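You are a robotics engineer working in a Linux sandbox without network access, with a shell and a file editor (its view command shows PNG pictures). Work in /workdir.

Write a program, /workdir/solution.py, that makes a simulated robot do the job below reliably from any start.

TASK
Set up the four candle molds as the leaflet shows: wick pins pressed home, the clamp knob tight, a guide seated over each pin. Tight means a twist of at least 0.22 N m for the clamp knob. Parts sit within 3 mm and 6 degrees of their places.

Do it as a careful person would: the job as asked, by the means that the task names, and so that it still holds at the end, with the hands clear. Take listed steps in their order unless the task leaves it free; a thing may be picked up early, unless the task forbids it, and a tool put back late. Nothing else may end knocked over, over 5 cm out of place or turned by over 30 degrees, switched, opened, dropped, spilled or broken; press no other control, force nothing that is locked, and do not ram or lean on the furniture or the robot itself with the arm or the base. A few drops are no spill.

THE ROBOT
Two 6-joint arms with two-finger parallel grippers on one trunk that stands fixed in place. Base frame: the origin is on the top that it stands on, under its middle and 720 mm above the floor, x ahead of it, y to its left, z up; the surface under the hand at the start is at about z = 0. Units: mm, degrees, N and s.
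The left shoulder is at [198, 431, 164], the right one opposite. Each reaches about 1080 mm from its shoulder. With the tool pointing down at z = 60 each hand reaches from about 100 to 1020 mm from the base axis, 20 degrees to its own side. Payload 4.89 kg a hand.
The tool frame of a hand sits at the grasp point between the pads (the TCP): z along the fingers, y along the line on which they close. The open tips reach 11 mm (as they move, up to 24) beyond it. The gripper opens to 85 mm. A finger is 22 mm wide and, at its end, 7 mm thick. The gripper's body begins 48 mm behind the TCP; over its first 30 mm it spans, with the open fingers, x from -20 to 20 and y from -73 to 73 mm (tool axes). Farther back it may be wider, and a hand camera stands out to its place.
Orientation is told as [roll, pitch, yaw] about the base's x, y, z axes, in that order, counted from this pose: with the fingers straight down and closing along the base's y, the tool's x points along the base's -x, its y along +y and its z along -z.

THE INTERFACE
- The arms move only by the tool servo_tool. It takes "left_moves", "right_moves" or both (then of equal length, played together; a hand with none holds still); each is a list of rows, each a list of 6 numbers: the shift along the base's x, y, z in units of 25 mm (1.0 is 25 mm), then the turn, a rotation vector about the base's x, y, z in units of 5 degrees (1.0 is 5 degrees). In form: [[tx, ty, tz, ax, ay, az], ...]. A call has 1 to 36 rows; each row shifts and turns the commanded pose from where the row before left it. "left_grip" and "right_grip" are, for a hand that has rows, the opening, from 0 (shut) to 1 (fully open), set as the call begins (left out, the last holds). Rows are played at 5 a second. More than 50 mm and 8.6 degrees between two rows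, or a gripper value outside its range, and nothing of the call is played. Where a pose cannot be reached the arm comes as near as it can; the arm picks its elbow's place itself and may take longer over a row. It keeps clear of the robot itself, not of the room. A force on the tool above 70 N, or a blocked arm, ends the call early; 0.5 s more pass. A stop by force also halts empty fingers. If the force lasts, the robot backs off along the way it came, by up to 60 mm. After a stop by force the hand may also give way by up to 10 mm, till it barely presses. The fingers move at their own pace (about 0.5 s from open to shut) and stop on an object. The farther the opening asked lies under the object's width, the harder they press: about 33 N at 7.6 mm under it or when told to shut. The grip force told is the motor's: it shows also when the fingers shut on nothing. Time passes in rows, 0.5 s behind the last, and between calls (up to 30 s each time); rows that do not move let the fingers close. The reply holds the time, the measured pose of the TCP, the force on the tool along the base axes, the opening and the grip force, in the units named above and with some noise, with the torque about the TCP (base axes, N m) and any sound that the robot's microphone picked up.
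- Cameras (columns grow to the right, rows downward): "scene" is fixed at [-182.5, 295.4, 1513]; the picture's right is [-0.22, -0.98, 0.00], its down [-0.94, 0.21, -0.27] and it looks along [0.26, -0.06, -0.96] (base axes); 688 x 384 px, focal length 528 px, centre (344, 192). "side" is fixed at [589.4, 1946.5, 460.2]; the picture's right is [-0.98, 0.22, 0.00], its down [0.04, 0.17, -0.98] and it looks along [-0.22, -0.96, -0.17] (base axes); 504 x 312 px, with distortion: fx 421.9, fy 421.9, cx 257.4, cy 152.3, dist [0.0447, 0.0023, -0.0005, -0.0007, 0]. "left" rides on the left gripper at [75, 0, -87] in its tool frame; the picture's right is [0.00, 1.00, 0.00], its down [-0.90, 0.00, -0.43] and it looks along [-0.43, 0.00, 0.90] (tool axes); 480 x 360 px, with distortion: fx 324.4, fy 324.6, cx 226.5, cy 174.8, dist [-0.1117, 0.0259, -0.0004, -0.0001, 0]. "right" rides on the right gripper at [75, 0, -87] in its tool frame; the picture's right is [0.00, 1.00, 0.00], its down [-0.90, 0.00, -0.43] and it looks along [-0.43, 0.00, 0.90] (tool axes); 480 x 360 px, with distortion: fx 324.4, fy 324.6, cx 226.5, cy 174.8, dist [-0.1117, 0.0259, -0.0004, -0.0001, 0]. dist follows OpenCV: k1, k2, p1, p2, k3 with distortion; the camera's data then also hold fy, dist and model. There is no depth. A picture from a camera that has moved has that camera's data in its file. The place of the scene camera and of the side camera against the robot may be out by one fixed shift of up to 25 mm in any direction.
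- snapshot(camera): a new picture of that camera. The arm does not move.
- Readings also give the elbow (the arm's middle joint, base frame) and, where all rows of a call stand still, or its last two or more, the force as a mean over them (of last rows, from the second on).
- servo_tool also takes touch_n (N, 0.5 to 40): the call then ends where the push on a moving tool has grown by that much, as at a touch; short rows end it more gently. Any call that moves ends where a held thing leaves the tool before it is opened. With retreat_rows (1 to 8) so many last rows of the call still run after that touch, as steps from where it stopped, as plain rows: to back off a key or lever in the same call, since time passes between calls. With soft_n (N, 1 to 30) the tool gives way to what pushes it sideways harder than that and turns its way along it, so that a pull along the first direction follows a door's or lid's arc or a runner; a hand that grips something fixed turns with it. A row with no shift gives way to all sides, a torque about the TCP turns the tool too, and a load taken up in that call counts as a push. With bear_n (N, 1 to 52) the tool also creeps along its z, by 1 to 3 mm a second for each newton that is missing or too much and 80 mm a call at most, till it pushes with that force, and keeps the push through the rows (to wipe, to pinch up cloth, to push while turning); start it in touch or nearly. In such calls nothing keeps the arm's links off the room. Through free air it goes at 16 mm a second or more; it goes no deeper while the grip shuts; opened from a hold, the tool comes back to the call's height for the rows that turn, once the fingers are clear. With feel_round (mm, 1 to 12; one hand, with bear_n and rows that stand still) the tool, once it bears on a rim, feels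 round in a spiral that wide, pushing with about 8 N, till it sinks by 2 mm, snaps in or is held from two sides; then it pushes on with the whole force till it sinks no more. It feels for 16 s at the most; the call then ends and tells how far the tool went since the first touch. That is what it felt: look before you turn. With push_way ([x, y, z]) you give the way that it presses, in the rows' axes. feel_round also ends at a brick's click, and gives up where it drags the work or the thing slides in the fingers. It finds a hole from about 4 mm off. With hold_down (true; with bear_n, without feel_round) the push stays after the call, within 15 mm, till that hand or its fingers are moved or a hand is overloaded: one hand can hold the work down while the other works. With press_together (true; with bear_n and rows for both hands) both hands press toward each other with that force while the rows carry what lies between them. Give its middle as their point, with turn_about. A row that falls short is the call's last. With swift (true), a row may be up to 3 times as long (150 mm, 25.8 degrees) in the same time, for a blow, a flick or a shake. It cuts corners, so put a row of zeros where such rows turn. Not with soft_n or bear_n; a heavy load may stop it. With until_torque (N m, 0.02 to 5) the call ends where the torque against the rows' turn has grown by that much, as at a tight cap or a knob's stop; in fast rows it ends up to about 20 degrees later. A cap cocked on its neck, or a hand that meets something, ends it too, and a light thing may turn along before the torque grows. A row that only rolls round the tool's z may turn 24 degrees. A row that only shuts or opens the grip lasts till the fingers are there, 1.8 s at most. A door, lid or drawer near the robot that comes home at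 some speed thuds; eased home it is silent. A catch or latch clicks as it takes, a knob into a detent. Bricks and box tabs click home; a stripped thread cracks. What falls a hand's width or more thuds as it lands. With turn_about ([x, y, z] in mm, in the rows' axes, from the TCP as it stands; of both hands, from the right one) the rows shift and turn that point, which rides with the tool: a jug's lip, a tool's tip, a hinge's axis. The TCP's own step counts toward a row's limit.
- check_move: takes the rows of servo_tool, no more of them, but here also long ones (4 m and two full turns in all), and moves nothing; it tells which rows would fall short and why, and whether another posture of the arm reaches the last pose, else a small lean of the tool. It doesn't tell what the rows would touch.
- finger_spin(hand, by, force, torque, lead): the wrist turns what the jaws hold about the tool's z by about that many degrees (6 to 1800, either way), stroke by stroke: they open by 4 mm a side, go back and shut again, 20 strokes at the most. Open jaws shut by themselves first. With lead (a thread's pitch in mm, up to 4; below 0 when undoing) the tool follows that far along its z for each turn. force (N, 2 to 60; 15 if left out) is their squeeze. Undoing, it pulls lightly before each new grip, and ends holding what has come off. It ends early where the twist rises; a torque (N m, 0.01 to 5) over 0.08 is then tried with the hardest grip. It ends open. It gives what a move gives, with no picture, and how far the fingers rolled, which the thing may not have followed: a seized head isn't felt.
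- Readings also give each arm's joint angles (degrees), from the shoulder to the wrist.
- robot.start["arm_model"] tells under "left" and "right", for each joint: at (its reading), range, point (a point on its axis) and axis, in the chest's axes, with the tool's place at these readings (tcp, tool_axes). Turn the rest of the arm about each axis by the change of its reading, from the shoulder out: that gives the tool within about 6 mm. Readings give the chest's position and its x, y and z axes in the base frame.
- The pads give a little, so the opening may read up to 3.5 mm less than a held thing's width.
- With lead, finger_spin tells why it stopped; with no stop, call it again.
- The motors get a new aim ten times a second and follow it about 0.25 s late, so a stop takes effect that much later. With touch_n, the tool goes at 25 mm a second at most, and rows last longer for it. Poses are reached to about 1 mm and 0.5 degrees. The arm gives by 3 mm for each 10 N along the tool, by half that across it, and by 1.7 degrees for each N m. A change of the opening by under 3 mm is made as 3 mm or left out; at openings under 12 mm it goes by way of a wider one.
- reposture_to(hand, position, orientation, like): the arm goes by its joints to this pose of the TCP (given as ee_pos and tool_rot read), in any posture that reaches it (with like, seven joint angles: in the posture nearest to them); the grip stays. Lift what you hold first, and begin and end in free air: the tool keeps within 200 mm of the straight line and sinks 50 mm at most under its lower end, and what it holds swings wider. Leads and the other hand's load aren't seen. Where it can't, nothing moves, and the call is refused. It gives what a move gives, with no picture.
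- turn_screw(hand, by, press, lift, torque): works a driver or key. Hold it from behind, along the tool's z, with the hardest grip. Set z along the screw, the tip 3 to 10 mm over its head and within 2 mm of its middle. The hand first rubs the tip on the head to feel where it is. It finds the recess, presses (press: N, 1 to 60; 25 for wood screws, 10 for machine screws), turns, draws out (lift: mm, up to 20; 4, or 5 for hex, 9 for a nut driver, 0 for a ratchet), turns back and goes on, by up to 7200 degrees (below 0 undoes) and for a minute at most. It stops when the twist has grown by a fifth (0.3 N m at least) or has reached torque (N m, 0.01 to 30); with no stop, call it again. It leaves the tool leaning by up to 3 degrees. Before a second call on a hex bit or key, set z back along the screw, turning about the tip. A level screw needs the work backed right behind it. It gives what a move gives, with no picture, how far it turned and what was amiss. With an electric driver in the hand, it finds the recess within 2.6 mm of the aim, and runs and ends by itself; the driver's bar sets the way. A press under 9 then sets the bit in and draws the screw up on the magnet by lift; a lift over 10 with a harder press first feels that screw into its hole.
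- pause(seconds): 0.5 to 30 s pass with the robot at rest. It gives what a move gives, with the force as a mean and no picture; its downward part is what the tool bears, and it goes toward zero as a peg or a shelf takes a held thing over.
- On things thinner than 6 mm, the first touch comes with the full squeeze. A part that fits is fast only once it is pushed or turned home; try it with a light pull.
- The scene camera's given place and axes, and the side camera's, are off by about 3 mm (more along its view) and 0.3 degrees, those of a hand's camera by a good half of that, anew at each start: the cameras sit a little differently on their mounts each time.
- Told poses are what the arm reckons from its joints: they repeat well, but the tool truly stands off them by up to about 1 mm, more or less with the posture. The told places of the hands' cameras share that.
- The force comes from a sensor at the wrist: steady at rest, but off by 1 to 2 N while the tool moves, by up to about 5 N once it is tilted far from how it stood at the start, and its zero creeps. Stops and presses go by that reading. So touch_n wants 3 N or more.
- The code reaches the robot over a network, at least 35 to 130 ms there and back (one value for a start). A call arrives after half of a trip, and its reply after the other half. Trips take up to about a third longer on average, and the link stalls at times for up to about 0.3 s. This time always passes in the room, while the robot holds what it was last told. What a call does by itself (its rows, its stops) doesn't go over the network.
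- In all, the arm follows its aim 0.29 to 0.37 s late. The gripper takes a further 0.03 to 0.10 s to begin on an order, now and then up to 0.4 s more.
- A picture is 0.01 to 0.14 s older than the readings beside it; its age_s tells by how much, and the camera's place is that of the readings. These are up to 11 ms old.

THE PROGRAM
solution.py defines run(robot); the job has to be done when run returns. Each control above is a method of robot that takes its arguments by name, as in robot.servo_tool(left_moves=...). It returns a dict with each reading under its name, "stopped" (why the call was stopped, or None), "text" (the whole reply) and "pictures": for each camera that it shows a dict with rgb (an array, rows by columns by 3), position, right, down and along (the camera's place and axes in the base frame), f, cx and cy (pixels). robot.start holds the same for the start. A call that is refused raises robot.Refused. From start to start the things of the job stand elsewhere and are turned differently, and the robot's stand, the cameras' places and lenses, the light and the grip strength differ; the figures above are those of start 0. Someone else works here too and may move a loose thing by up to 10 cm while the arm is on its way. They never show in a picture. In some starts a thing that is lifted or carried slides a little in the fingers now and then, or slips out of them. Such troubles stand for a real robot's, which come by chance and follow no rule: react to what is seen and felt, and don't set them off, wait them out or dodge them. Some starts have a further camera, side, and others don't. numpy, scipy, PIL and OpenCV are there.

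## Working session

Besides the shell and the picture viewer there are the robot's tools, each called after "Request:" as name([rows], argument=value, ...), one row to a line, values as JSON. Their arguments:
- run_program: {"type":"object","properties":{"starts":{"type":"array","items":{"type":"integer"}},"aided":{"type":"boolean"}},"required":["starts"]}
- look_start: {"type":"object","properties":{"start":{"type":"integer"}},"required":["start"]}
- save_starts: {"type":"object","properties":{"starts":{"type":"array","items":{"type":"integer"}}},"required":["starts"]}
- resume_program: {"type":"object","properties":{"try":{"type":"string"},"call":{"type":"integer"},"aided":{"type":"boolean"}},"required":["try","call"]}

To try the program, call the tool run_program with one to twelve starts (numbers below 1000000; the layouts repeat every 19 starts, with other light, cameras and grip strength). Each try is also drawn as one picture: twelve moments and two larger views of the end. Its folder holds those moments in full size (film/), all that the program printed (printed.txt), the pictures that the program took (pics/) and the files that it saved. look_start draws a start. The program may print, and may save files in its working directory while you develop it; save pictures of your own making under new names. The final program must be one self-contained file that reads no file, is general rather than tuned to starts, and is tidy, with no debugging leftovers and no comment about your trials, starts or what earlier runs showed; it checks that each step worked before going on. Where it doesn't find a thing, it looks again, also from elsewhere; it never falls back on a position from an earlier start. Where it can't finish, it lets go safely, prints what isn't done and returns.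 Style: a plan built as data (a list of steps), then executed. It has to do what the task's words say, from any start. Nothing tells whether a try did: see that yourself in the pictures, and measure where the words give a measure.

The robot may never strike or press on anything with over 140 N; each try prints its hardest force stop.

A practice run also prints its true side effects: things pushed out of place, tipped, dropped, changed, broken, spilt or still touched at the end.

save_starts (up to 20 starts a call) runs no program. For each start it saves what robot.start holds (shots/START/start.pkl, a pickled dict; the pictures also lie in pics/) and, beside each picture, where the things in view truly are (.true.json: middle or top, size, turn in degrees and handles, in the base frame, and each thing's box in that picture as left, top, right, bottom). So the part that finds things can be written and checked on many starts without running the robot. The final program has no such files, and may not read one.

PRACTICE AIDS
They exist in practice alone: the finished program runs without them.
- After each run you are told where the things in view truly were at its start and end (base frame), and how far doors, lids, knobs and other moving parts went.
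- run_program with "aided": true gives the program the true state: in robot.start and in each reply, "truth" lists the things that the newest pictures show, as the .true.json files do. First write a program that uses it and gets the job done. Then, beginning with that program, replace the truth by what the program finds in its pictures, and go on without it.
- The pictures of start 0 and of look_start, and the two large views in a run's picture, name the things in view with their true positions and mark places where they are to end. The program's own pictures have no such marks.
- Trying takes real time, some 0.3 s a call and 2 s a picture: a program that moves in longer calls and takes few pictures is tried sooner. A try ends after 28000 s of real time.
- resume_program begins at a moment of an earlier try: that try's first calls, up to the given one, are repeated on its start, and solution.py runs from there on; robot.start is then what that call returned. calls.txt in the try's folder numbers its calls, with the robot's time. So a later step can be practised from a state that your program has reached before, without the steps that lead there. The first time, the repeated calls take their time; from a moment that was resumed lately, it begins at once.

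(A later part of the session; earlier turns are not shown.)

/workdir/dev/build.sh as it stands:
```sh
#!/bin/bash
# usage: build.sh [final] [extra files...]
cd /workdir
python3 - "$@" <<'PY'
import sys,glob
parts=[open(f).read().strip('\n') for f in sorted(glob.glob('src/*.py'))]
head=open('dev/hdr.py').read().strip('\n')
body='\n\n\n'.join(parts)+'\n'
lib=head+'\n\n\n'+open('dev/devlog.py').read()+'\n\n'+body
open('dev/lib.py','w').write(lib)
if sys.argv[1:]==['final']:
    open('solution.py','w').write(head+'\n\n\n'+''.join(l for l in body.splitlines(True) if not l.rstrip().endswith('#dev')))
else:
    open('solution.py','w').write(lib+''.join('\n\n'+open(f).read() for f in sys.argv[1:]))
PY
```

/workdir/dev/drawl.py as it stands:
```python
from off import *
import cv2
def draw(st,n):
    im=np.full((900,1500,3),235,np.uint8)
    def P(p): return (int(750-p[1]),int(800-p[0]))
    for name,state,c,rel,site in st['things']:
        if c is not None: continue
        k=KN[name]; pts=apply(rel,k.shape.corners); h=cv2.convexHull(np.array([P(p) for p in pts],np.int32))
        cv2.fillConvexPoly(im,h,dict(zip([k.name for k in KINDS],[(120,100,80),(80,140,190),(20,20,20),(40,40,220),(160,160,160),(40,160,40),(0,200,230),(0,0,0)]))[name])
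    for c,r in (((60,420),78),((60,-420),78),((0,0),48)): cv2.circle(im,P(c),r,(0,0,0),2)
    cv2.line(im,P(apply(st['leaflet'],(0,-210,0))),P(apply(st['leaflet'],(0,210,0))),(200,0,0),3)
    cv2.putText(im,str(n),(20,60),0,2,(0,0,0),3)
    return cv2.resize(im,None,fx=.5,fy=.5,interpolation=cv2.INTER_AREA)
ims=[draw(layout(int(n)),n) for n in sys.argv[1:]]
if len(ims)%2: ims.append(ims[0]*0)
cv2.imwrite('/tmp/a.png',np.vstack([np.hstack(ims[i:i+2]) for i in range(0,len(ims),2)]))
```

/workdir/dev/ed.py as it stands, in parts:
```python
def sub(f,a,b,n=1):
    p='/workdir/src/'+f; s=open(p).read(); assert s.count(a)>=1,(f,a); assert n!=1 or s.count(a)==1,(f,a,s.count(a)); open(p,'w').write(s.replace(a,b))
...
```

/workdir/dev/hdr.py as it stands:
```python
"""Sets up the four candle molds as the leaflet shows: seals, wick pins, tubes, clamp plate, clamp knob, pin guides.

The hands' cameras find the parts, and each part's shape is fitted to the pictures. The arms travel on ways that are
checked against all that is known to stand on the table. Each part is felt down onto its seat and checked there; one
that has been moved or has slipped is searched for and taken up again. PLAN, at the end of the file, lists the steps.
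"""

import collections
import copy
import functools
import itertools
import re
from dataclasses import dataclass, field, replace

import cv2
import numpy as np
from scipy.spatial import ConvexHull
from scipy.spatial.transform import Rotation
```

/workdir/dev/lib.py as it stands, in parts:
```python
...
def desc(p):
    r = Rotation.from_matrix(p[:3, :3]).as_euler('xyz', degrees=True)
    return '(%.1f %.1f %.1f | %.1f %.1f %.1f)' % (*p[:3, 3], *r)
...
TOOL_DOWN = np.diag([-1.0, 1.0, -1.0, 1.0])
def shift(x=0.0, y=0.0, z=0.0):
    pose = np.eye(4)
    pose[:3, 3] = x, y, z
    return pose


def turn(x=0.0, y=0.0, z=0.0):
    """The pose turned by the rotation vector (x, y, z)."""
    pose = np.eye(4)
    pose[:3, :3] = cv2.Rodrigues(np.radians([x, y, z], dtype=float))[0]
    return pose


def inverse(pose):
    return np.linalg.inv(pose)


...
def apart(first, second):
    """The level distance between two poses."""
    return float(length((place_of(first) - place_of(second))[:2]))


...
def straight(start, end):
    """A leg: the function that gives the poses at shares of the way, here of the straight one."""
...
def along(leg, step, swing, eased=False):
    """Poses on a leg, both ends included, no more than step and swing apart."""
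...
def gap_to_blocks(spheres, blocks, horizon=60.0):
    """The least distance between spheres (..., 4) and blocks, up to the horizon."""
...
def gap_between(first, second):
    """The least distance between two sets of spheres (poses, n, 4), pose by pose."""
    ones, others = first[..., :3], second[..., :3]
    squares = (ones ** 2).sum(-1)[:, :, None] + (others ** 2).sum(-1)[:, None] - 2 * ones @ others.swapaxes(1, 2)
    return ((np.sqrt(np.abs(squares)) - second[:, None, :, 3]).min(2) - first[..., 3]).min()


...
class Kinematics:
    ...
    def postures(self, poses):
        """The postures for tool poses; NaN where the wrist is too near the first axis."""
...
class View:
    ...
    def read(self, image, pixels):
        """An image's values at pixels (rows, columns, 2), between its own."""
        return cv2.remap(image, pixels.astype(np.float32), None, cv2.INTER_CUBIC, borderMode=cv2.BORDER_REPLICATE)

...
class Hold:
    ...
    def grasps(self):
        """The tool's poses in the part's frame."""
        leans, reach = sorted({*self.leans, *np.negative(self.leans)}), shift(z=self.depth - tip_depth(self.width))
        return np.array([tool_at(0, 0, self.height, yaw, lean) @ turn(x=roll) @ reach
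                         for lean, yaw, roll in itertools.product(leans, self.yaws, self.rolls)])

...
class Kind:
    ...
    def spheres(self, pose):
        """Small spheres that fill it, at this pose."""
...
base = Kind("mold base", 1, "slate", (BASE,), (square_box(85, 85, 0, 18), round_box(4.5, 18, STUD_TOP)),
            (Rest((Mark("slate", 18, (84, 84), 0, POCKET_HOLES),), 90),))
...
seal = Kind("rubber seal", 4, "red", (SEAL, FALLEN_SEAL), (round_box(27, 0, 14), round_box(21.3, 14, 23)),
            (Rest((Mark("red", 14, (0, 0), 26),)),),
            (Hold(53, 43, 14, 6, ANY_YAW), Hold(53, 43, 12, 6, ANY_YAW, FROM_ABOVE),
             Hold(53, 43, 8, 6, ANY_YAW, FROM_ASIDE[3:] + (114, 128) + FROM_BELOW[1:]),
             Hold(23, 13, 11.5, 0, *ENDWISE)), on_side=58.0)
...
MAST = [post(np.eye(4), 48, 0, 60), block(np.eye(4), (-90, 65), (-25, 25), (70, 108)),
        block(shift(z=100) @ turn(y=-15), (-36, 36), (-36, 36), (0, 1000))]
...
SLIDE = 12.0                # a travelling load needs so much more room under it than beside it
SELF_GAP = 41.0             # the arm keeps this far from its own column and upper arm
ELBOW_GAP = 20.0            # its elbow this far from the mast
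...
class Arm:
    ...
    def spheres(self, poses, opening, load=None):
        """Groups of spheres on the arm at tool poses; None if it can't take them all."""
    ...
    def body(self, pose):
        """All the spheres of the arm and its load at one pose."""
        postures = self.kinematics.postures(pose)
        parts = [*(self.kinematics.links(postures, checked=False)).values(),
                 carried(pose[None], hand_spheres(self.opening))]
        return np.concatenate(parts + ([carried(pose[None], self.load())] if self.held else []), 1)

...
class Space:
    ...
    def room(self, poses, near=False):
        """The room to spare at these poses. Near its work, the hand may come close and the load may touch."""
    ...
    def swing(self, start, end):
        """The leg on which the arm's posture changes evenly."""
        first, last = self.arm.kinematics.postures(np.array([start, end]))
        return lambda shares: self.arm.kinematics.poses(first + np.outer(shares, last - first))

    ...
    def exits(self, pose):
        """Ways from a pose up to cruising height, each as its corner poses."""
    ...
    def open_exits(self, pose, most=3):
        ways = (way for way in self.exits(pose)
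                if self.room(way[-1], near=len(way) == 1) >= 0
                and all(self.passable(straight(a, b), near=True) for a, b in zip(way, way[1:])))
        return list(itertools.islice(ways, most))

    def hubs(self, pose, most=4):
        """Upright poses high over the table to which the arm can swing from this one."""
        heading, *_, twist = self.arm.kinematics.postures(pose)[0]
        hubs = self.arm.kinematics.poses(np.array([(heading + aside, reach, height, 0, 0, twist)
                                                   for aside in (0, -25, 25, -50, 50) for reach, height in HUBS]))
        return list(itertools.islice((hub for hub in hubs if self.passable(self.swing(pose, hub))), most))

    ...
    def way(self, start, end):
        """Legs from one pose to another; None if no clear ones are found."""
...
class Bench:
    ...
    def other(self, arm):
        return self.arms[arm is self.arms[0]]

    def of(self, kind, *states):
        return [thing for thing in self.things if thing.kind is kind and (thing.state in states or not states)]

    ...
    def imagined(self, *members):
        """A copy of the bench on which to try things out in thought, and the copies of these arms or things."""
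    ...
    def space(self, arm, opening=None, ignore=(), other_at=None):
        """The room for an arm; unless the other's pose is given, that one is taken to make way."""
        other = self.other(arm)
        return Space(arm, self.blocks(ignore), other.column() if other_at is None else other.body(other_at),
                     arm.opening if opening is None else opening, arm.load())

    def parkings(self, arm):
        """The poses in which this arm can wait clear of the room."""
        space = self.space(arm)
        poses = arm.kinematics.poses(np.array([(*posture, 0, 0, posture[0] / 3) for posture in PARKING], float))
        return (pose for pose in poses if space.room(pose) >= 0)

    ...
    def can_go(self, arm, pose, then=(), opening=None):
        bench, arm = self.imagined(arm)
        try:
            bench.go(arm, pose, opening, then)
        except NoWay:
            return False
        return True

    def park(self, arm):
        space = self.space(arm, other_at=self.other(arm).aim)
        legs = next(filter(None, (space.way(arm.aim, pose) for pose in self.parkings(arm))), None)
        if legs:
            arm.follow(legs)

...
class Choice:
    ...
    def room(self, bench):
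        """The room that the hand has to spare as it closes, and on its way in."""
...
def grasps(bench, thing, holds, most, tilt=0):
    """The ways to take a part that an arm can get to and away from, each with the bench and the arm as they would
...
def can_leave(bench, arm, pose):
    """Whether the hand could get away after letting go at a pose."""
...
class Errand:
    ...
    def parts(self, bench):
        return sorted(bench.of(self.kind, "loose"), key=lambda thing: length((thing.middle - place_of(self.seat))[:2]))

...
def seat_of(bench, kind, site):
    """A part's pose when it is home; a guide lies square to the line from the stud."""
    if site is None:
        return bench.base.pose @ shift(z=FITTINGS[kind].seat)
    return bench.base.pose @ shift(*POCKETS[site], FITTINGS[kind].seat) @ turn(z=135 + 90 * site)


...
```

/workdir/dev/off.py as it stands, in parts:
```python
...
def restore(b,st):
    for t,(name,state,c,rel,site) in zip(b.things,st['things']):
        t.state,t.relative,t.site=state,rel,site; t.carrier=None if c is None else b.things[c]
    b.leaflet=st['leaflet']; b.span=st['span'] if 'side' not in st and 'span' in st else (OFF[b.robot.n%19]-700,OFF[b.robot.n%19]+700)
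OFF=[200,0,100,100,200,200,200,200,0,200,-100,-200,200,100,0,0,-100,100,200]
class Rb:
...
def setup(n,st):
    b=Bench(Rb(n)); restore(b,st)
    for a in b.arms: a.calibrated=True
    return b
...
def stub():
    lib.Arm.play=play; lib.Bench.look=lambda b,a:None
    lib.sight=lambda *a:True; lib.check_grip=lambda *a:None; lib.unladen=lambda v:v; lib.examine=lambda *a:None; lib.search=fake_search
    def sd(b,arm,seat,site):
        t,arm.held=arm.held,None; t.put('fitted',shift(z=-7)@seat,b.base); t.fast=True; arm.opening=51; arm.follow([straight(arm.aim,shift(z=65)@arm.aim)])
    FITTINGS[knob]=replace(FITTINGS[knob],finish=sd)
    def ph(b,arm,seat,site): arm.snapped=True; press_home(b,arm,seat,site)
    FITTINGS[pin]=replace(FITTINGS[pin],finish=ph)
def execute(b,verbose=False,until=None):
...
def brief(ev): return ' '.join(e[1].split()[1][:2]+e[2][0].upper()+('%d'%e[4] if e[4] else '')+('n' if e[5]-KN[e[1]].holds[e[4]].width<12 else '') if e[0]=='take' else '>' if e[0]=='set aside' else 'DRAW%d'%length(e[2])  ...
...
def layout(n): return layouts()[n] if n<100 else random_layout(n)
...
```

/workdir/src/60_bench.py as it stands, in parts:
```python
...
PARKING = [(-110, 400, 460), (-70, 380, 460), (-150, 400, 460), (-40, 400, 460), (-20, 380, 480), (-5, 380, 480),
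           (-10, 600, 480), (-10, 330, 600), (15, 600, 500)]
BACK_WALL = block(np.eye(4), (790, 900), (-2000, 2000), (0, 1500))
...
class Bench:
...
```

View /tmp/a.png

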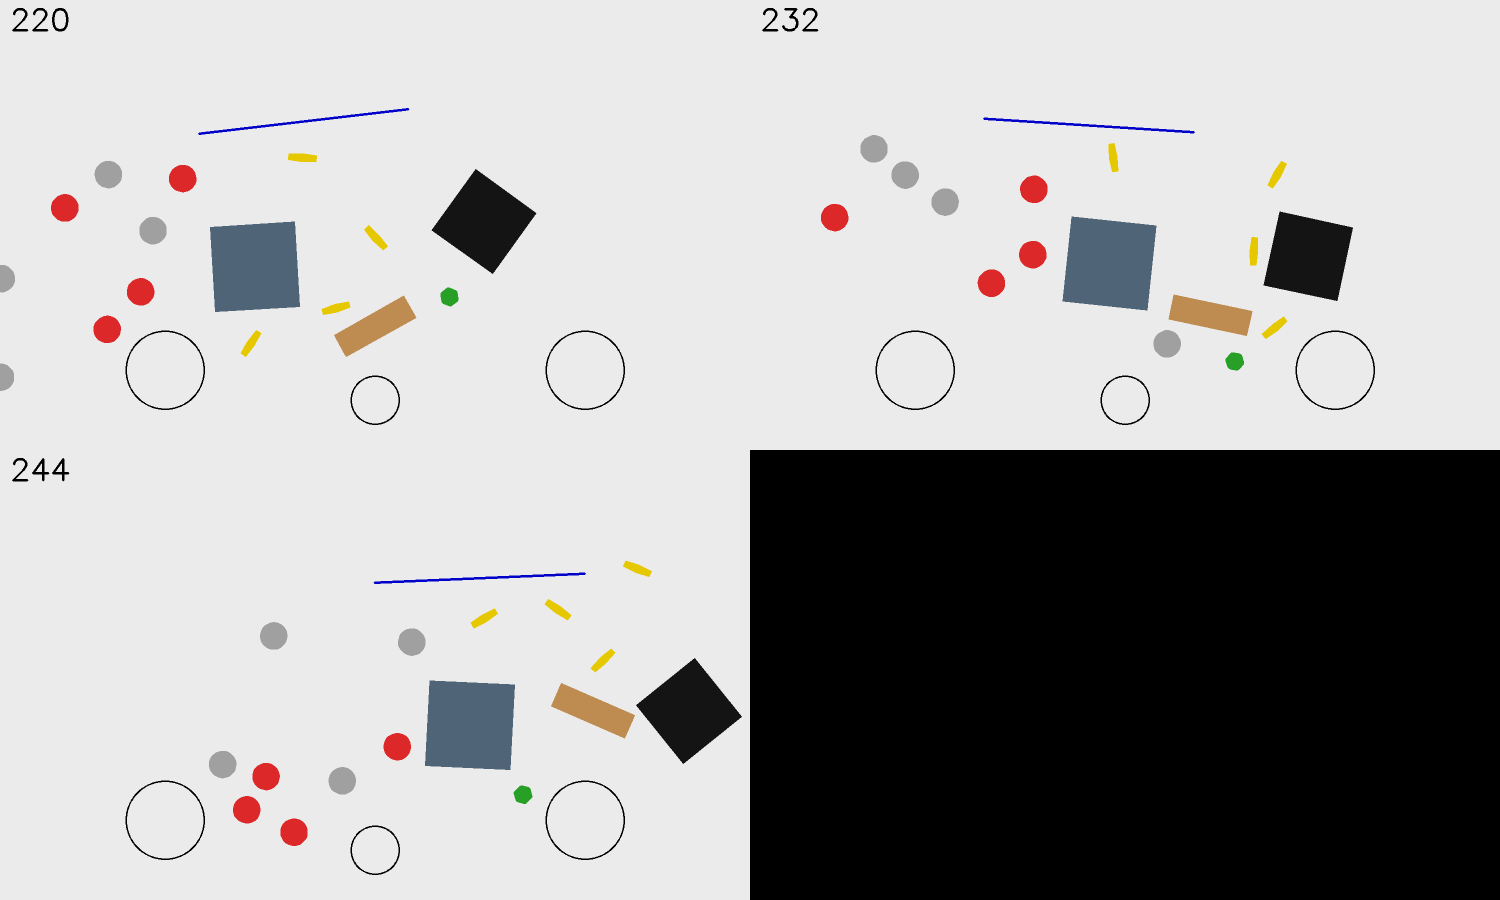

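```bash
cd /workdir/dev; cat > /tmp/w6.py <<'E'
from off import *
from why import parts
import lib
stub(); n=int(sys.argv[1]); title=sys.argv[2]; site=int(title[-1])-1
b=setup(n,layout(n)); r,ev=execute(b,until=lambda s:s.title==title); print(r,brief(ev),desc(b.base.pose))
seat=seat_of(b,seal,site); print('seat',desc(seat),[round(apart(seat,shift(*a.kinematics.shoulder))) for a in b.arms])
for arm in b.arms:
    print(arm.name,'at',desc(arm.aim@TOOL_DOWN),arm.kinematics.postures(arm.aim).round())
    bb,h=b.imagined(arm); t=bb.of(seal,'loose')[0]
    h.held,h.hold,h.grip,h.opening=t,seal.holds[0],inverse(seal.holds[0].grasps[0]),50; t.state='held'
    c=collections.Counter()
    for a in range(0,360,15):
        pose=seat@turn(z=a)@inverse(h.grip)
        sp=bb.space(h,53+13); P=along(straight(shift(z=2)@pose,shift(z=24)@pose),15,5)
        r=parts(sp,P)
        if r=='ok' and sp.room(P,True)<0: r='cap/elbow'
        if r=='ok' and not can_leave(bb,h,pose): r='leave'
        if r=='ok' and not bb.can_go(h,shift(z=24)@pose,[pose]):
            r='noway:'+('alone' if bb.space(h).way(h.aim,shift(z=24)@pose) is None else 'other')
        c[r]+=1
    print(dict(c), 'parkings',len(list(b.parkings(arm))))
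E
cp /tmp/w6.py w6.py; (OMP_NUM_THREADS=1 timeout 300 python3 w6.py 220 "seat rubber seal 2" > /tmp/o1.txt 2>&1 & OMP_NUM_THREADS=1 timeout 300 python3 w6.py 244 "seat rubber seal 3" > /tmp/o2.txt 2>&1; wait); cat /tmp/o1.txt /tmp/o2.txt | cut -c1-250
```

```text
ok DRAW26 seL (284.5 221.6 0.0 | 0.0 0.0 3.4)
seat (240.0 261.0 12.0 | 0.0 0.0 -131.6) [240, 704]
left at (323.9 266.1 83.3 | 0.0 0.0 -131.6) [[   4.  274.  161.   -0.   -0. -127.]]
{'hand+self+fore': 6, 'self+fore': 17, 'joints': 1} parkings 9
right at (349.8 -504.2 364.5 | 0.0 0.0 0.2) [[-43. 270. 443.  -0.  -0. -43.]]
{'hand': 5, 'joints': 1, 'noway:alone': 18} parkings 5
ok seR seL (249.4 -190.0 0.0 | 0.0 0.0 -2.8)
seat (205.4 -229.9 12.0 | 0.0 0.0 -47.8) [666, 239]
left at (209.6 -146.0 83.3 | 0.0 0.0 -47.8) [[ 62. 570. 161.  -0.  -0.  14.]]
{'hand': 5, 'noway:other': 18, 'joints': 1} parkings 9
right at (316.0 -731.4 382.1 | 0.0 0.0 -46.7) [[-70. 380. 460.  -0.  -0. -23.]]
{'hand+self+fore': 6, 'self+fore': 16, 'joints': 2} parkings 8
```

```bash
cd /workdir/dev; cat > w7.py <<'E'
from off import *
import lib
def tests(sp,poses,near=False):
    g=sp.arm.spheres(poses,sp.opening,sp.load)
    if g is None: return 'joints'
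    hand,load=g['hand'],g['load']; gr=hand[:,4:]
    front=np.concatenate([gr,g['wrist']],1); limbs=np.concatenate([g['upper arm'],g['forearm'],g['wrist']],1); trunk=np.concatenate([g['column'],g['upper arm']],1)
    d=dict(hand=gap_to_blocks(hand,sp.blocks)-(2 if near else 14),limbs=gap_to_blocks(limbs,sp.blocks)-8,cap=gap_to_blocks(g['shoulder cap'],sp.blocks)-8,mast=gap_to_blocks(np.concatenate([hand,limbs],1),MAST)-6,elbow=gap_to_blocks(g['upper arm'],MAST)-ELBOW_GAP,self=gap_between(front,trunk)-SELF_GAP,fore=gap_between(g['forearm'],g['column'])-SELF_GAP,other=gap_between(np.concatenate([gr,load,limbs],1),sp.other)-SELF_GAP)
    if load.size and not near: d['load']=gap_to_blocks(np.r_[load,load-(0,0,SLIDE,0)],MAST+sp.blocks)-16
    return {k:round(v) for k,v in d.items() if v<0} or 'ok'
if __name__=='__main__':
  stub(); n=int(sys.argv[1]); title=sys.argv[2]; site=int(title[-1])-1
  b=setup(n,layout(n)); r,ev=execute(b,until=lambda s:s.title==title)
  seat=seat_of(b,seal,site); arm=b.arms[int(sys.argv[3])]
  bb,h=b.imagined(arm); t=bb.of(seal,'loose')[0]
  h.held,h.hold,h.grip,h.opening=t,seal.holds[0],inverse(seal.holds[0].grasps[0]),50; t.state='held'
  pose=shift(z=24)@seat@inverse(h.grip); sp=bb.space(h); print('posture',h.kinematics.postures(pose).round())
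  for w in sp.exits(pose): print(' exit',desc(w[-1]),tests(sp,w[-1]),[tests(sp,along(straight(a,c),10,5),True) for a,c in zip(w,w[1:])])
  for w in sp.open_exits(pose):
      print('hubs',len(sp.hubs(w[-1])), 'direct',tests(sp,along(sp.swing(h.aim,w[-1]),16,5)))
      for hub in sp.hubs(w[-1]): print('   ',h.kinematics.postures(hub).round(),tests(sp,along(sp.swing(h.aim,hub),16,5)))
  o=bb.other(h)
  for p in [o.aim,*bb.parkings(o)]:
      s2=bb.space(h,other_at=p); w=bb.space(o,other_at=h.aim).way(o.aim,p)
      print(' park',o.kinematics.postures(p).round(),tests(s2,pose,True),'way',s2.way(h.aim,pose) is not None,'aside',w is not None, '' if w else tests(bb.space(o,other_at=h.aim),along(bb.space(o).swing(o.aim,p),16,5)))
E
(OMP_NUM_THREADS=1 timeout 300 python3 w7.py 220 "seat rubber seal 2" 1 > /tmp/o1.txt 2>&1 & OMP_NUM_THREADS=1 timeout 300 python3 w7.py 244 "seat rubber seal 3" 0 > /tmp/o2.txt 2>&1; wait); cat /tmp/o1.txt /tmp/o2.txt | cut -c1-200
```

```text
posture [[  64.  691.  142.   -0.   -0. -164.]]
 exit (240.0 261.0 188.3 | 180.0 0.0 48.4) ok [{'hand': -13}]
 exit (217.0 174.0 188.3 | 180.0 0.0 48.4) ok [{'hand': -13}, 'ok']
 exit (217.0 174.0 188.3 | 180.0 0.0 48.4) ok [{'hand': -13}, 'ok']
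 exit (240.0 261.0 318.3 | 180.0 0.0 48.4) ok [{'hand': -13}]
 exit (217.0 174.0 318.3 | 180.0 0.0 48.4) ok [{'hand': -13}, 'ok']
 exit (217.0 174.0 318.3 | 180.0 0.0 48.4) ok [{'hand': -13}, 'ok']
 exit (240.0 261.0 438.3 | 180.0 0.0 48.4) ok [{'hand': -13}]
 exit (217.0 174.0 438.3 | 180.0 0.0 48.4) ok [{'hand': -13}, 'ok']
 exit (217.0 174.0 438.3 | 180.0 0.0 48.4) ok [{'hand': -13}, 'ok']
 park [[   4.  274.  161.   -0.   -0. -127.]] {'hand': -13, 'other': -110} way False aside True 
 park [[-110.  400.  460.   -0.   -0.  -37.]] {'hand': -13} way False aside True 
 park [[-70. 380. 460.  -0.  -0. -23.]] {'hand': -13, 'other': -50} way False aside True 
 park [[-150.  400.  460.   -0.   -0.  -50.]] {'hand': -13} way False aside True 
 park [[-40. 400. 460.  -0.  -0. -13.]] {'hand': -13, 'other': -77} way False aside True 
 park [[-20. 380. 480.  -0.  -0.  -7.]] {'hand': -13, 'other': -30} way False aside True 
 park [[ -5. 380. 480.  -0.  -0.  -2.]] {'hand': -13} way False aside True 
 park [[-10. 600. 480.  -0.  -0.  -3.]] {'hand': -13, 'other': -19} way False aside True 
 park [[-10. 330. 600.  -0.  -0.  -3.]] {'hand': -13, 'other': -3} way False aside True 
 park [[ 15. 600. 500.  -0.  -0.   5.]] {'hand': -13} way False aside True 
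posture [[ 66. 652. 142.  -0.  -0.  18.]]
 exit (205.4 -229.9 188.3 | 180.0 0.0 132.2) ok [{'hand': -13}]
 exit (185.8 -142.0 188.3 | 180.0 0.0 132.2) ok [{'hand': -13}, 'ok']
 exit (185.8 -142.0 188.3 | 180.0 0.0 132.2) ok [{'hand': -13}, 'ok']
 exit (205.4 -229.9 318.3 | 180.0 0.0 132.2) ok [{'hand': -13}]
 exit (185.8 -142.0 318.3 | 180.0 0.0 132.2) ok [{'hand': -13}, 'ok']
 exit (185.8 -142.0 318.3 | 180.0 0.0 132.2) ok [{'hand': -13}, 'ok']
 exit (205.4 -229.9 438.3 | 180.0 0.0 132.2) ok [{'hand': -13}]
 exit (185.8 -142.0 438.3 | 180.0 0.0 132.2) ok [{'hand': -13}, 'ok']
 exit (185.8 -142.0 438.3 | 180.0 0.0 132.2) ok [{'hand': -13}, 'ok']
 park [[-70. 380. 460.  -0.  -0. -23.]] {'hand': -13, 'other': -27} way False aside True 
 park [[-70. 380. 460.  -0.  -0. -23.]] {'hand': -13, 'other': -27} way False aside True 
 park [[-150.  400.  460.   -0.   -0.  -50.]] {'hand': -13} way False aside False {'limbs': -4, 'cap': -12}
 park [[-40. 400. 460.  -0.  -0. -13.]] {'hand': -13, 'other': -79} way False aside False {'other': -3}
 park [[-20. 380. 480.  -0.  -0.  -7.]] {'hand': -13, 'other': -69} way False aside False {'other': -13}
 park [[ -5. 380. 480.  -0.  -0.  -2.]] {'hand': -13, 'other': -25} way False aside False {'other': -13}
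 park [[-10. 600. 480.  -0.  -0.  -3.]] {'hand': -13, 'other': -39} way False aside False {'other': -13}
 park [[-10. 330. 600.  -0.  -0.  -3.]] {'hand': -13, 'other': -39} way False aside False {'other': -13}
 park [[ 15. 600. 500.  -0.  -0.   5.]] {'hand': -13} way False aside False {'other': -13}
```

```bash
cd /workdir/dev; sed -i 's/  pose=shift(z=24)@seat@inverse(h.grip); sp=bb.space(h);/  pose=shift(z=24)@seat@turn(z=180)@inverse(h.grip); sp=bb.space(h); int(sys.argv[4]) and bb.park(h); print(h.kinematics.postures(h.aim).round());/; s/^  for w in sp.exits(pose): print/  for w in list(sp.exits(pose))[:3]: print/' w7.py; (OMP_NUM_THREADS=1 timeout 300 python3 w7.py 220 "seat rubber seal 2" 1 0 > /tmp/o1.txt 2>&1 & OMP_NUM_THREADS=1 timeout 300 python3 w7.py 244 "seat rubber seal 3" 0 1 > /tmp/o2.txt 2>&1; wait); cat /tmp/o1.txt /tmp/o2.txt | cut -c1-200
```

```text
[[-43. 270. 443.  -0.  -0. -43.]]
posture [[ 64. 691. 142.  -0.  -0.  16.]]
 exit (240.0 261.0 188.3 | -180.0 0.0 -131.6) ok [{'hand': -13}]
 exit (217.0 174.0 188.3 | -180.0 0.0 -131.6) ok [{'hand': -13}, 'ok']
 exit (217.0 174.0 188.3 | -180.0 0.0 -131.6) ok [{'hand': -13}, 'ok']
 park [[   4.  274.  161.   -0.   -0. -127.]] {'hand': -13, 'other': -110} way False aside True 
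 park [[-110.  400.  460.   -0.   -0.  -37.]] {'hand': -13} way False aside True 
 park [[-70. 380. 460.  -0.  -0. -23.]] {'hand': -13, 'other': -50} way False aside True 
 park [[-150.  400.  460.   -0.   -0.  -50.]] {'hand': -13} way False aside True 
 park [[-40. 400. 460.  -0.  -0. -13.]] {'hand': -13, 'other': -77} way False aside True 
 park [[-20. 380. 480.  -0.  -0.  -7.]] {'hand': -13, 'other': -30} way False aside True 
 park [[ -5. 380. 480.  -0.  -0.  -2.]] {'hand': -13, 'other': -7} way False aside True 
 park [[-10. 600. 480.  -0.  -0.  -3.]] {'hand': -13, 'other': -19} way False aside True 
 park [[-10. 330. 600.  -0.  -0.  -3.]] {'hand': -13, 'other': -18} way False aside True 
 park [[ 15. 600. 500.  -0.  -0.   5.]] {'hand': -13} way False aside True 
[[-110.  400.  460.   -0.   -0.  -37.]]
posture [[  66.  652.  142.   -0.   -0. -162.]]
 exit (205.4 -229.9 188.3 | 180.0 0.0 -47.8) ok [{'hand': -13}]
 exit (185.8 -142.0 188.3 | 180.0 0.0 -47.8) ok [{'hand': -13}, 'ok']
 exit (185.8 -142.0 188.3 | 180.0 0.0 -47.8) ok [{'hand': -13}, 'ok']
 park [[-70. 380. 460.  -0.  -0. -23.]] {'hand': -13, 'other': -40} way False aside True 
 park [[-70. 380. 460.  -0.  -0. -23.]] {'hand': -13, 'other': -40} way False aside True 
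 park [[-150.  400.  460.   -0.   -0.  -50.]] {'hand': -13} way False aside False {'limbs': -4, 'cap': -12}
 park [[-40. 400. 460.  -0.  -0. -13.]] {'hand': -13, 'other': -79} way False aside True 
 park [[-20. 380. 480.  -0.  -0.  -7.]] {'hand': -13, 'other': -69} way False aside True 
 park [[ -5. 380. 480.  -0.  -0.  -2.]] {'hand': -13, 'other': -25} way False aside True 
 park [[-10. 600. 480.  -0.  -0.  -3.]] {'hand': -13, 'other': -39} way False aside True 
 park [[-10. 330. 600.  -0.  -0.  -3.]] {'hand': -13, 'other': -39} way False aside True 
 park [[ 15. 600. 500.  -0.  -0.   5.]] {'hand': -13} way False aside True 
```

```bash
cd /workdir/dev; sed -i 's/turn(z=180)@inverse/turn(z=90)@inverse/' w7.py; (OMP_NUM_THREADS=1 timeout 300 python3 w7.py 220 "seat rubber seal 2" 1 0 > /tmp/o1.txt 2>&1 & OMP_NUM_THREADS=1 timeout 300 python3 w7.py 244 "seat rubber seal 3" 0 1 > /tmp/o2.txt 2>&1; wait); cat /tmp/o1.txt /tmp/o2.txt | cut -c1-200
```

```text
[[-43. 270. 443.  -0.  -0. -43.]]
posture [[ 64. 691. 142.  -0.  -0. 106.]]
 exit (240.0 261.0 188.3 | 180.0 0.0 138.4) ok ['ok']
 exit (217.0 174.0 188.3 | 180.0 0.0 138.4) ok ['ok', 'ok']
 exit (217.0 174.0 188.3 | 180.0 0.0 138.4) ok ['ok', 'ok']
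hubs 4 direct {'limbs': -8}
    [[ 64. 560. 420.  -0.  -0. 106.]] {'limbs': -6}
    [[ 64. 430. 520.  -0.  -0. 106.]] {'limbs': -6}
    [[ 64. 650. 520.  -0.  -0. 106.]] {'limbs': -7}
    [[ 39. 560. 420.  -0.  -0. 106.]] {'limbs': -7}
hubs 4 direct {'limbs': -6}
    [[ 63. 560. 420.  -0.  -0. 104.]] {'limbs': -6}
    [[ 63. 430. 520.  -0.  -0. 104.]] {'limbs': -6}
    [[ 63. 650. 520.  -0.  -0. 104.]] {'limbs': -7}
    [[ 38. 560. 420.  -0.  -0. 104.]] {'limbs': -7}
hubs 4 direct {'limbs': -6}
    [[ 63. 560. 420.  -0.  -0. 104.]] {'limbs': -6}
    [[ 63. 430. 520.  -0.  -0. 104.]] {'limbs': -6}
    [[ 63. 650. 520.  -0.  -0. 104.]] {'limbs': -7}
    [[ 38. 560. 420.  -0.  -0. 104.]] {'limbs': -7}
 park [[   4.  274.  161.   -0.   -0. -127.]] {'other': -110} way False aside True 
 park [[-110.  400.  460.   -0.   -0.  -37.]] ok way False aside True 
 park [[-70. 380. 460.  -0.  -0. -23.]] {'other': -68} way False aside True 
 park [[-150.  400.  460.   -0.   -0.  -50.]] ok way False aside True 
 park [[-40. 400. 460.  -0.  -0. -13.]] {'other': -103} way False aside True 
 park [[-20. 380. 480.  -0.  -0.  -7.]] {'other': -49} way False aside True 
 park [[ -5. 380. 480.  -0.  -0.  -2.]] {'other': -15} way False aside True 
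 park [[-10. 600. 480.  -0.  -0.  -3.]] {'other': -25} way False aside True 
 park [[-10. 330. 600.  -0.  -0.  -3.]] {'other': -25} way False aside True 
 park [[ 15. 600. 500.  -0.  -0.   5.]] ok way False aside True 
[[-110.  400.  460.   -0.   -0.  -37.]]
posture [[ 66. 652. 142.  -0.  -0. 108.]]
 exit (205.4 -229.9 188.3 | 180.0 0.0 -137.8) ok ['ok']
 exit (185.8 -142.0 188.3 | 180.0 0.0 -137.8) ok ['ok', 'ok']
 exit (185.8 -142.0 188.3 | 180.0 0.0 -137.8) ok ['ok', 'ok']
hubs 4 direct ok
    [[ 66. 560. 420.  -0.  -0. 108.]] ok
    [[ 66. 430. 520.  -0.  -0. 108.]] ok
    [[ 66. 650. 520.  -0.  -0. 108.]] ok
    [[ 66. 340. 460.  -0.  -0. 108.]] ok
hubs 4 direct ok
    [[ 64. 560. 420.  -0.  -0. 106.]] ok
    [[ 64. 430. 520.  -0.  -0. 106.]] ok
    [[ 64. 650. 520.  -0.  -0. 106.]] ok
    [[ 64. 340. 460.  -0.  -0. 106.]] ok
hubs 4 direct ok
    [[ 64. 560. 420.  -0.  -0. 106.]] ok
    [[ 64. 430. 520.  -0.  -0. 106.]] ok
    [[ 64. 650. 520.  -0.  -0. 106.]] ok
    [[ 64. 340. 460.  -0.  -0. 106.]] ok
 park [[-70. 380. 460.  -0.  -0. -23.]] {'other': -27} way False aside True 
 park [[-70. 380. 460.  -0.  -0. -23.]] {'other': -27} way False aside True 
 park [[-150.  400.  460.   -0.   -0.  -50.]] ok way True aside False {'limbs': -4, 'cap': -12}
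 park [[-40. 400. 460.  -0.  -0. -13.]] {'other': -105} way False aside True 
 park [[-20. 380. 480.  -0.  -0.  -7.]] {'other': -92} way False aside True 
 park [[ -5. 380. 480.  -0.  -0.  -2.]] {'other': -51} way False aside True 
 park [[-10. 600. 480.  -0.  -0.  -3.]] {'other': -65} way False aside True 
 park [[-10. 330. 600.  -0.  -0.  -3.]] {'other': -65} way False aside True 
 park [[ 15. 600. 500.  -0.  -0.   5.]] {'other': -6} way False aside True 
```

```bash
cd /workdir/dev; cat > w8.py <<'E'
from w7 import *
stub(); n=244; title="seat rubber seal 3"; site=2
b=setup(n,layout(n)); r,ev=execute(b,until=lambda s:s.title==title)
seat=seat_of(b,seal,site); arm=b.arms[0]
bb,h=b.imagined(arm); t=bb.of(seal,'loose')[0]
h.held,h.hold,h.grip,h.opening=t,seal.holds[0],inverse(seal.holds[0].grasps[0]),50; t.state='held'
bb.park(h); o=bb.other(h); res=[]
poses=[shift(z=z)@seat@turn(z=90)@inverse(h.grip) for z in (0,60,120,180)]
g=h.spheres(np.array(poses),50,h.load()); me=np.concatenate([g['hand'][:,4:],g['upper arm'],g['forearm'],g['wrist']],1)
for hd in list(range(-100,-69,10))+list(range(0,61,10)):
  best=[]
  for rc in range(300,760,75):
    for ht in range(380,760,75):
      p=o.kinematics.poses(np.array([(hd,rc,ht,0,0,hd/3)],float))[0]
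      if bb.space(o).room(p)<0: continue
      best.append((round(gap_between(me,o.body(p))-SELF_GAP),rc,ht))
  best.sort(reverse=True)
  print(hd,best[:4], best and bb.space(o,other_at=h.aim).way(o.aim,o.kinematics.poses(np.array([(hd,*best[0][1:],0,0,hd/3)],float))[0]) is not None)
E
OMP_NUM_THREADS=1 timeout 500 python3 w8.py
```

```text
-100 [] []
-90 [] []
-80 [(-4, 525, 680), (-4, 525, 605), (-4, 525, 530), (-4, 525, 455)] True
-70 [(-32, 525, 680), (-32, 525, 605), (-32, 525, 530), (-32, 525, 455)] True
0 [(-34, 450, 605), (-34, 450, 530), (-34, 450, 455), (-34, 450, 380)] True
10 [(-13, 450, 605), (-13, 450, 530), (-13, 450, 455), (-13, 450, 380)] True
20 [(7, 525, 455), (7, 525, 380), (7, 450, 605), (7, 450, 530)] True
30 [(22, 450, 680), (22, 375, 680), (22, 300, 755), (22, 300, 680)] True
40 [(35, 375, 755), (35, 300, 755), (35, 300, 680), (31, 450, 680)] True
50 [(38, 375, 755), (38, 300, 755), (38, 300, 680), (27, 375, 680)] True
60 [(38, 375, 755), (38, 375, 680), (38, 300, 755), (38, 300, 680)] True
```

```bash
cd /workdir/dev; ./r <<'E'
from ed import *
sub('60_bench.py','(-10, 600, 480), (-10, 330, 600), (15, 600, 500)]','(-10, 600, 480), (-10, 330, 600), (15, 600, 500), (30, 450, 620), (45, 350, 700)]')
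E
./build.sh; python3 - <<'E'
s=open('off.py').read()
s=s.replace("    b=Bench(Rb(n)); restore(b,st)\n","    b=Bench(Rb(n if n<100 else min(range(19),key=lambda i:abs(OFF[i]-700-st['span'][0])))); restore(b,st)\n")
s=s.replace("b.span=st['span'] if","b.span=st['span'] if")
open('off.py','w').write(s)
E
(OMP_NUM_THREADS=1 timeout 550 python3 off.py 244 220 > /tmp/o1.txt 2>&1 & OMP_NUM_THREADS=1 timeout 550 python3 off.py 232 126 > /tmp/o2.txt 2>&1; wait); cat /tmp/o1.txt /tmp/o2.txt | cut -c1-250
```

```text
244 ok seR seL seL1 > seL seR piR piR piR1 piR1 tuR tuL tuL tuR plR knR2 > knR guR guR guR guR rows 784s cpu 36s
220 ok DRAW26 seL seL1 > seR seL seL1 > seL piL piL piR piR tuL tuL tuL tuL plR knR1 > knR guR guR guR guR rows 790s cpu 39s
232 ok seL seR seL seL piR piR piR piR tuR tuL tuL tuL plL knR1 > knR guL guR guL guR rows 764s cpu 33s
126 FAIL seat pin guide 4: no pin guide can be brought to its place DRAW18 seR seL seL seL piR piR1 piR1 piR1 tuR tuL tuL tuL2 > tuL plR1 > plL knL1 > knL guL guL guL1 > guL rows 840s cpu 128s
```

```bash
cd /workdir/dev; OMP_NUM_THREADS=1 python3 drawl.py 126 ; OMP_NUM_THREADS=1 timeout 400 python3 why.py 126 | cut -c1-500
```

```text
FAIL seat pin guide 4: no pin guide can be brought to its place
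pin guide (199.0 -455.9 0.0 | 0.0 0.0 -122.4) near [('pin rack', array([ 269., -463.]))] leaflet (536.7 -120.5 0.0 | -0.0 27.7 7.7)
  left {'mast+other': 10, 'joints': 21, 'other': 4, 'limbs+mast+other': 4, 'limbs': 2, 'hand+limbs': 2, 'table+limbs+mast+other': 2, 'table+hand+limbs': 1}
  right {'joints': 20, 'axis': 10, 'self': 2, 'ok': 1, 'hand': 5, 'noway': 2, 'self+fore': 1, 'hand+limbs': 1, 'table+hand': 2, 'table+self': 1, 'table+hand+limbs': 1}
```

View /tmp/a.png

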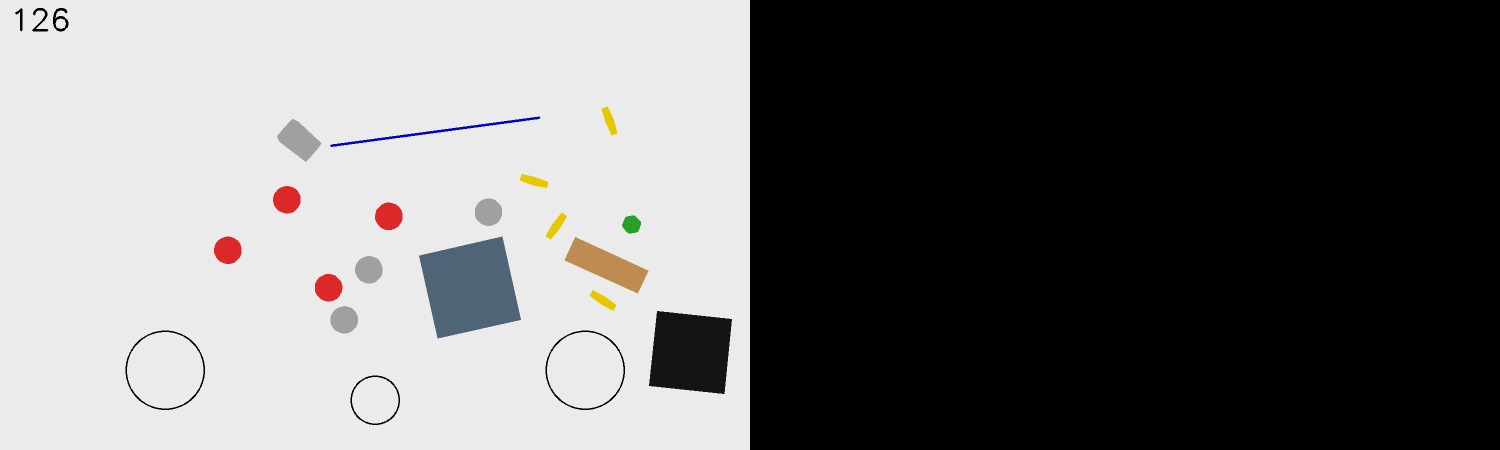

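```bash
cd /workdir/dev; ./build.sh; (OMP_NUM_THREADS=1 nohup python3 off.py $(seq 300 379) > /tmp/rand_a.txt 2>&1 &); sleep 2
```

```text
(no output)
```

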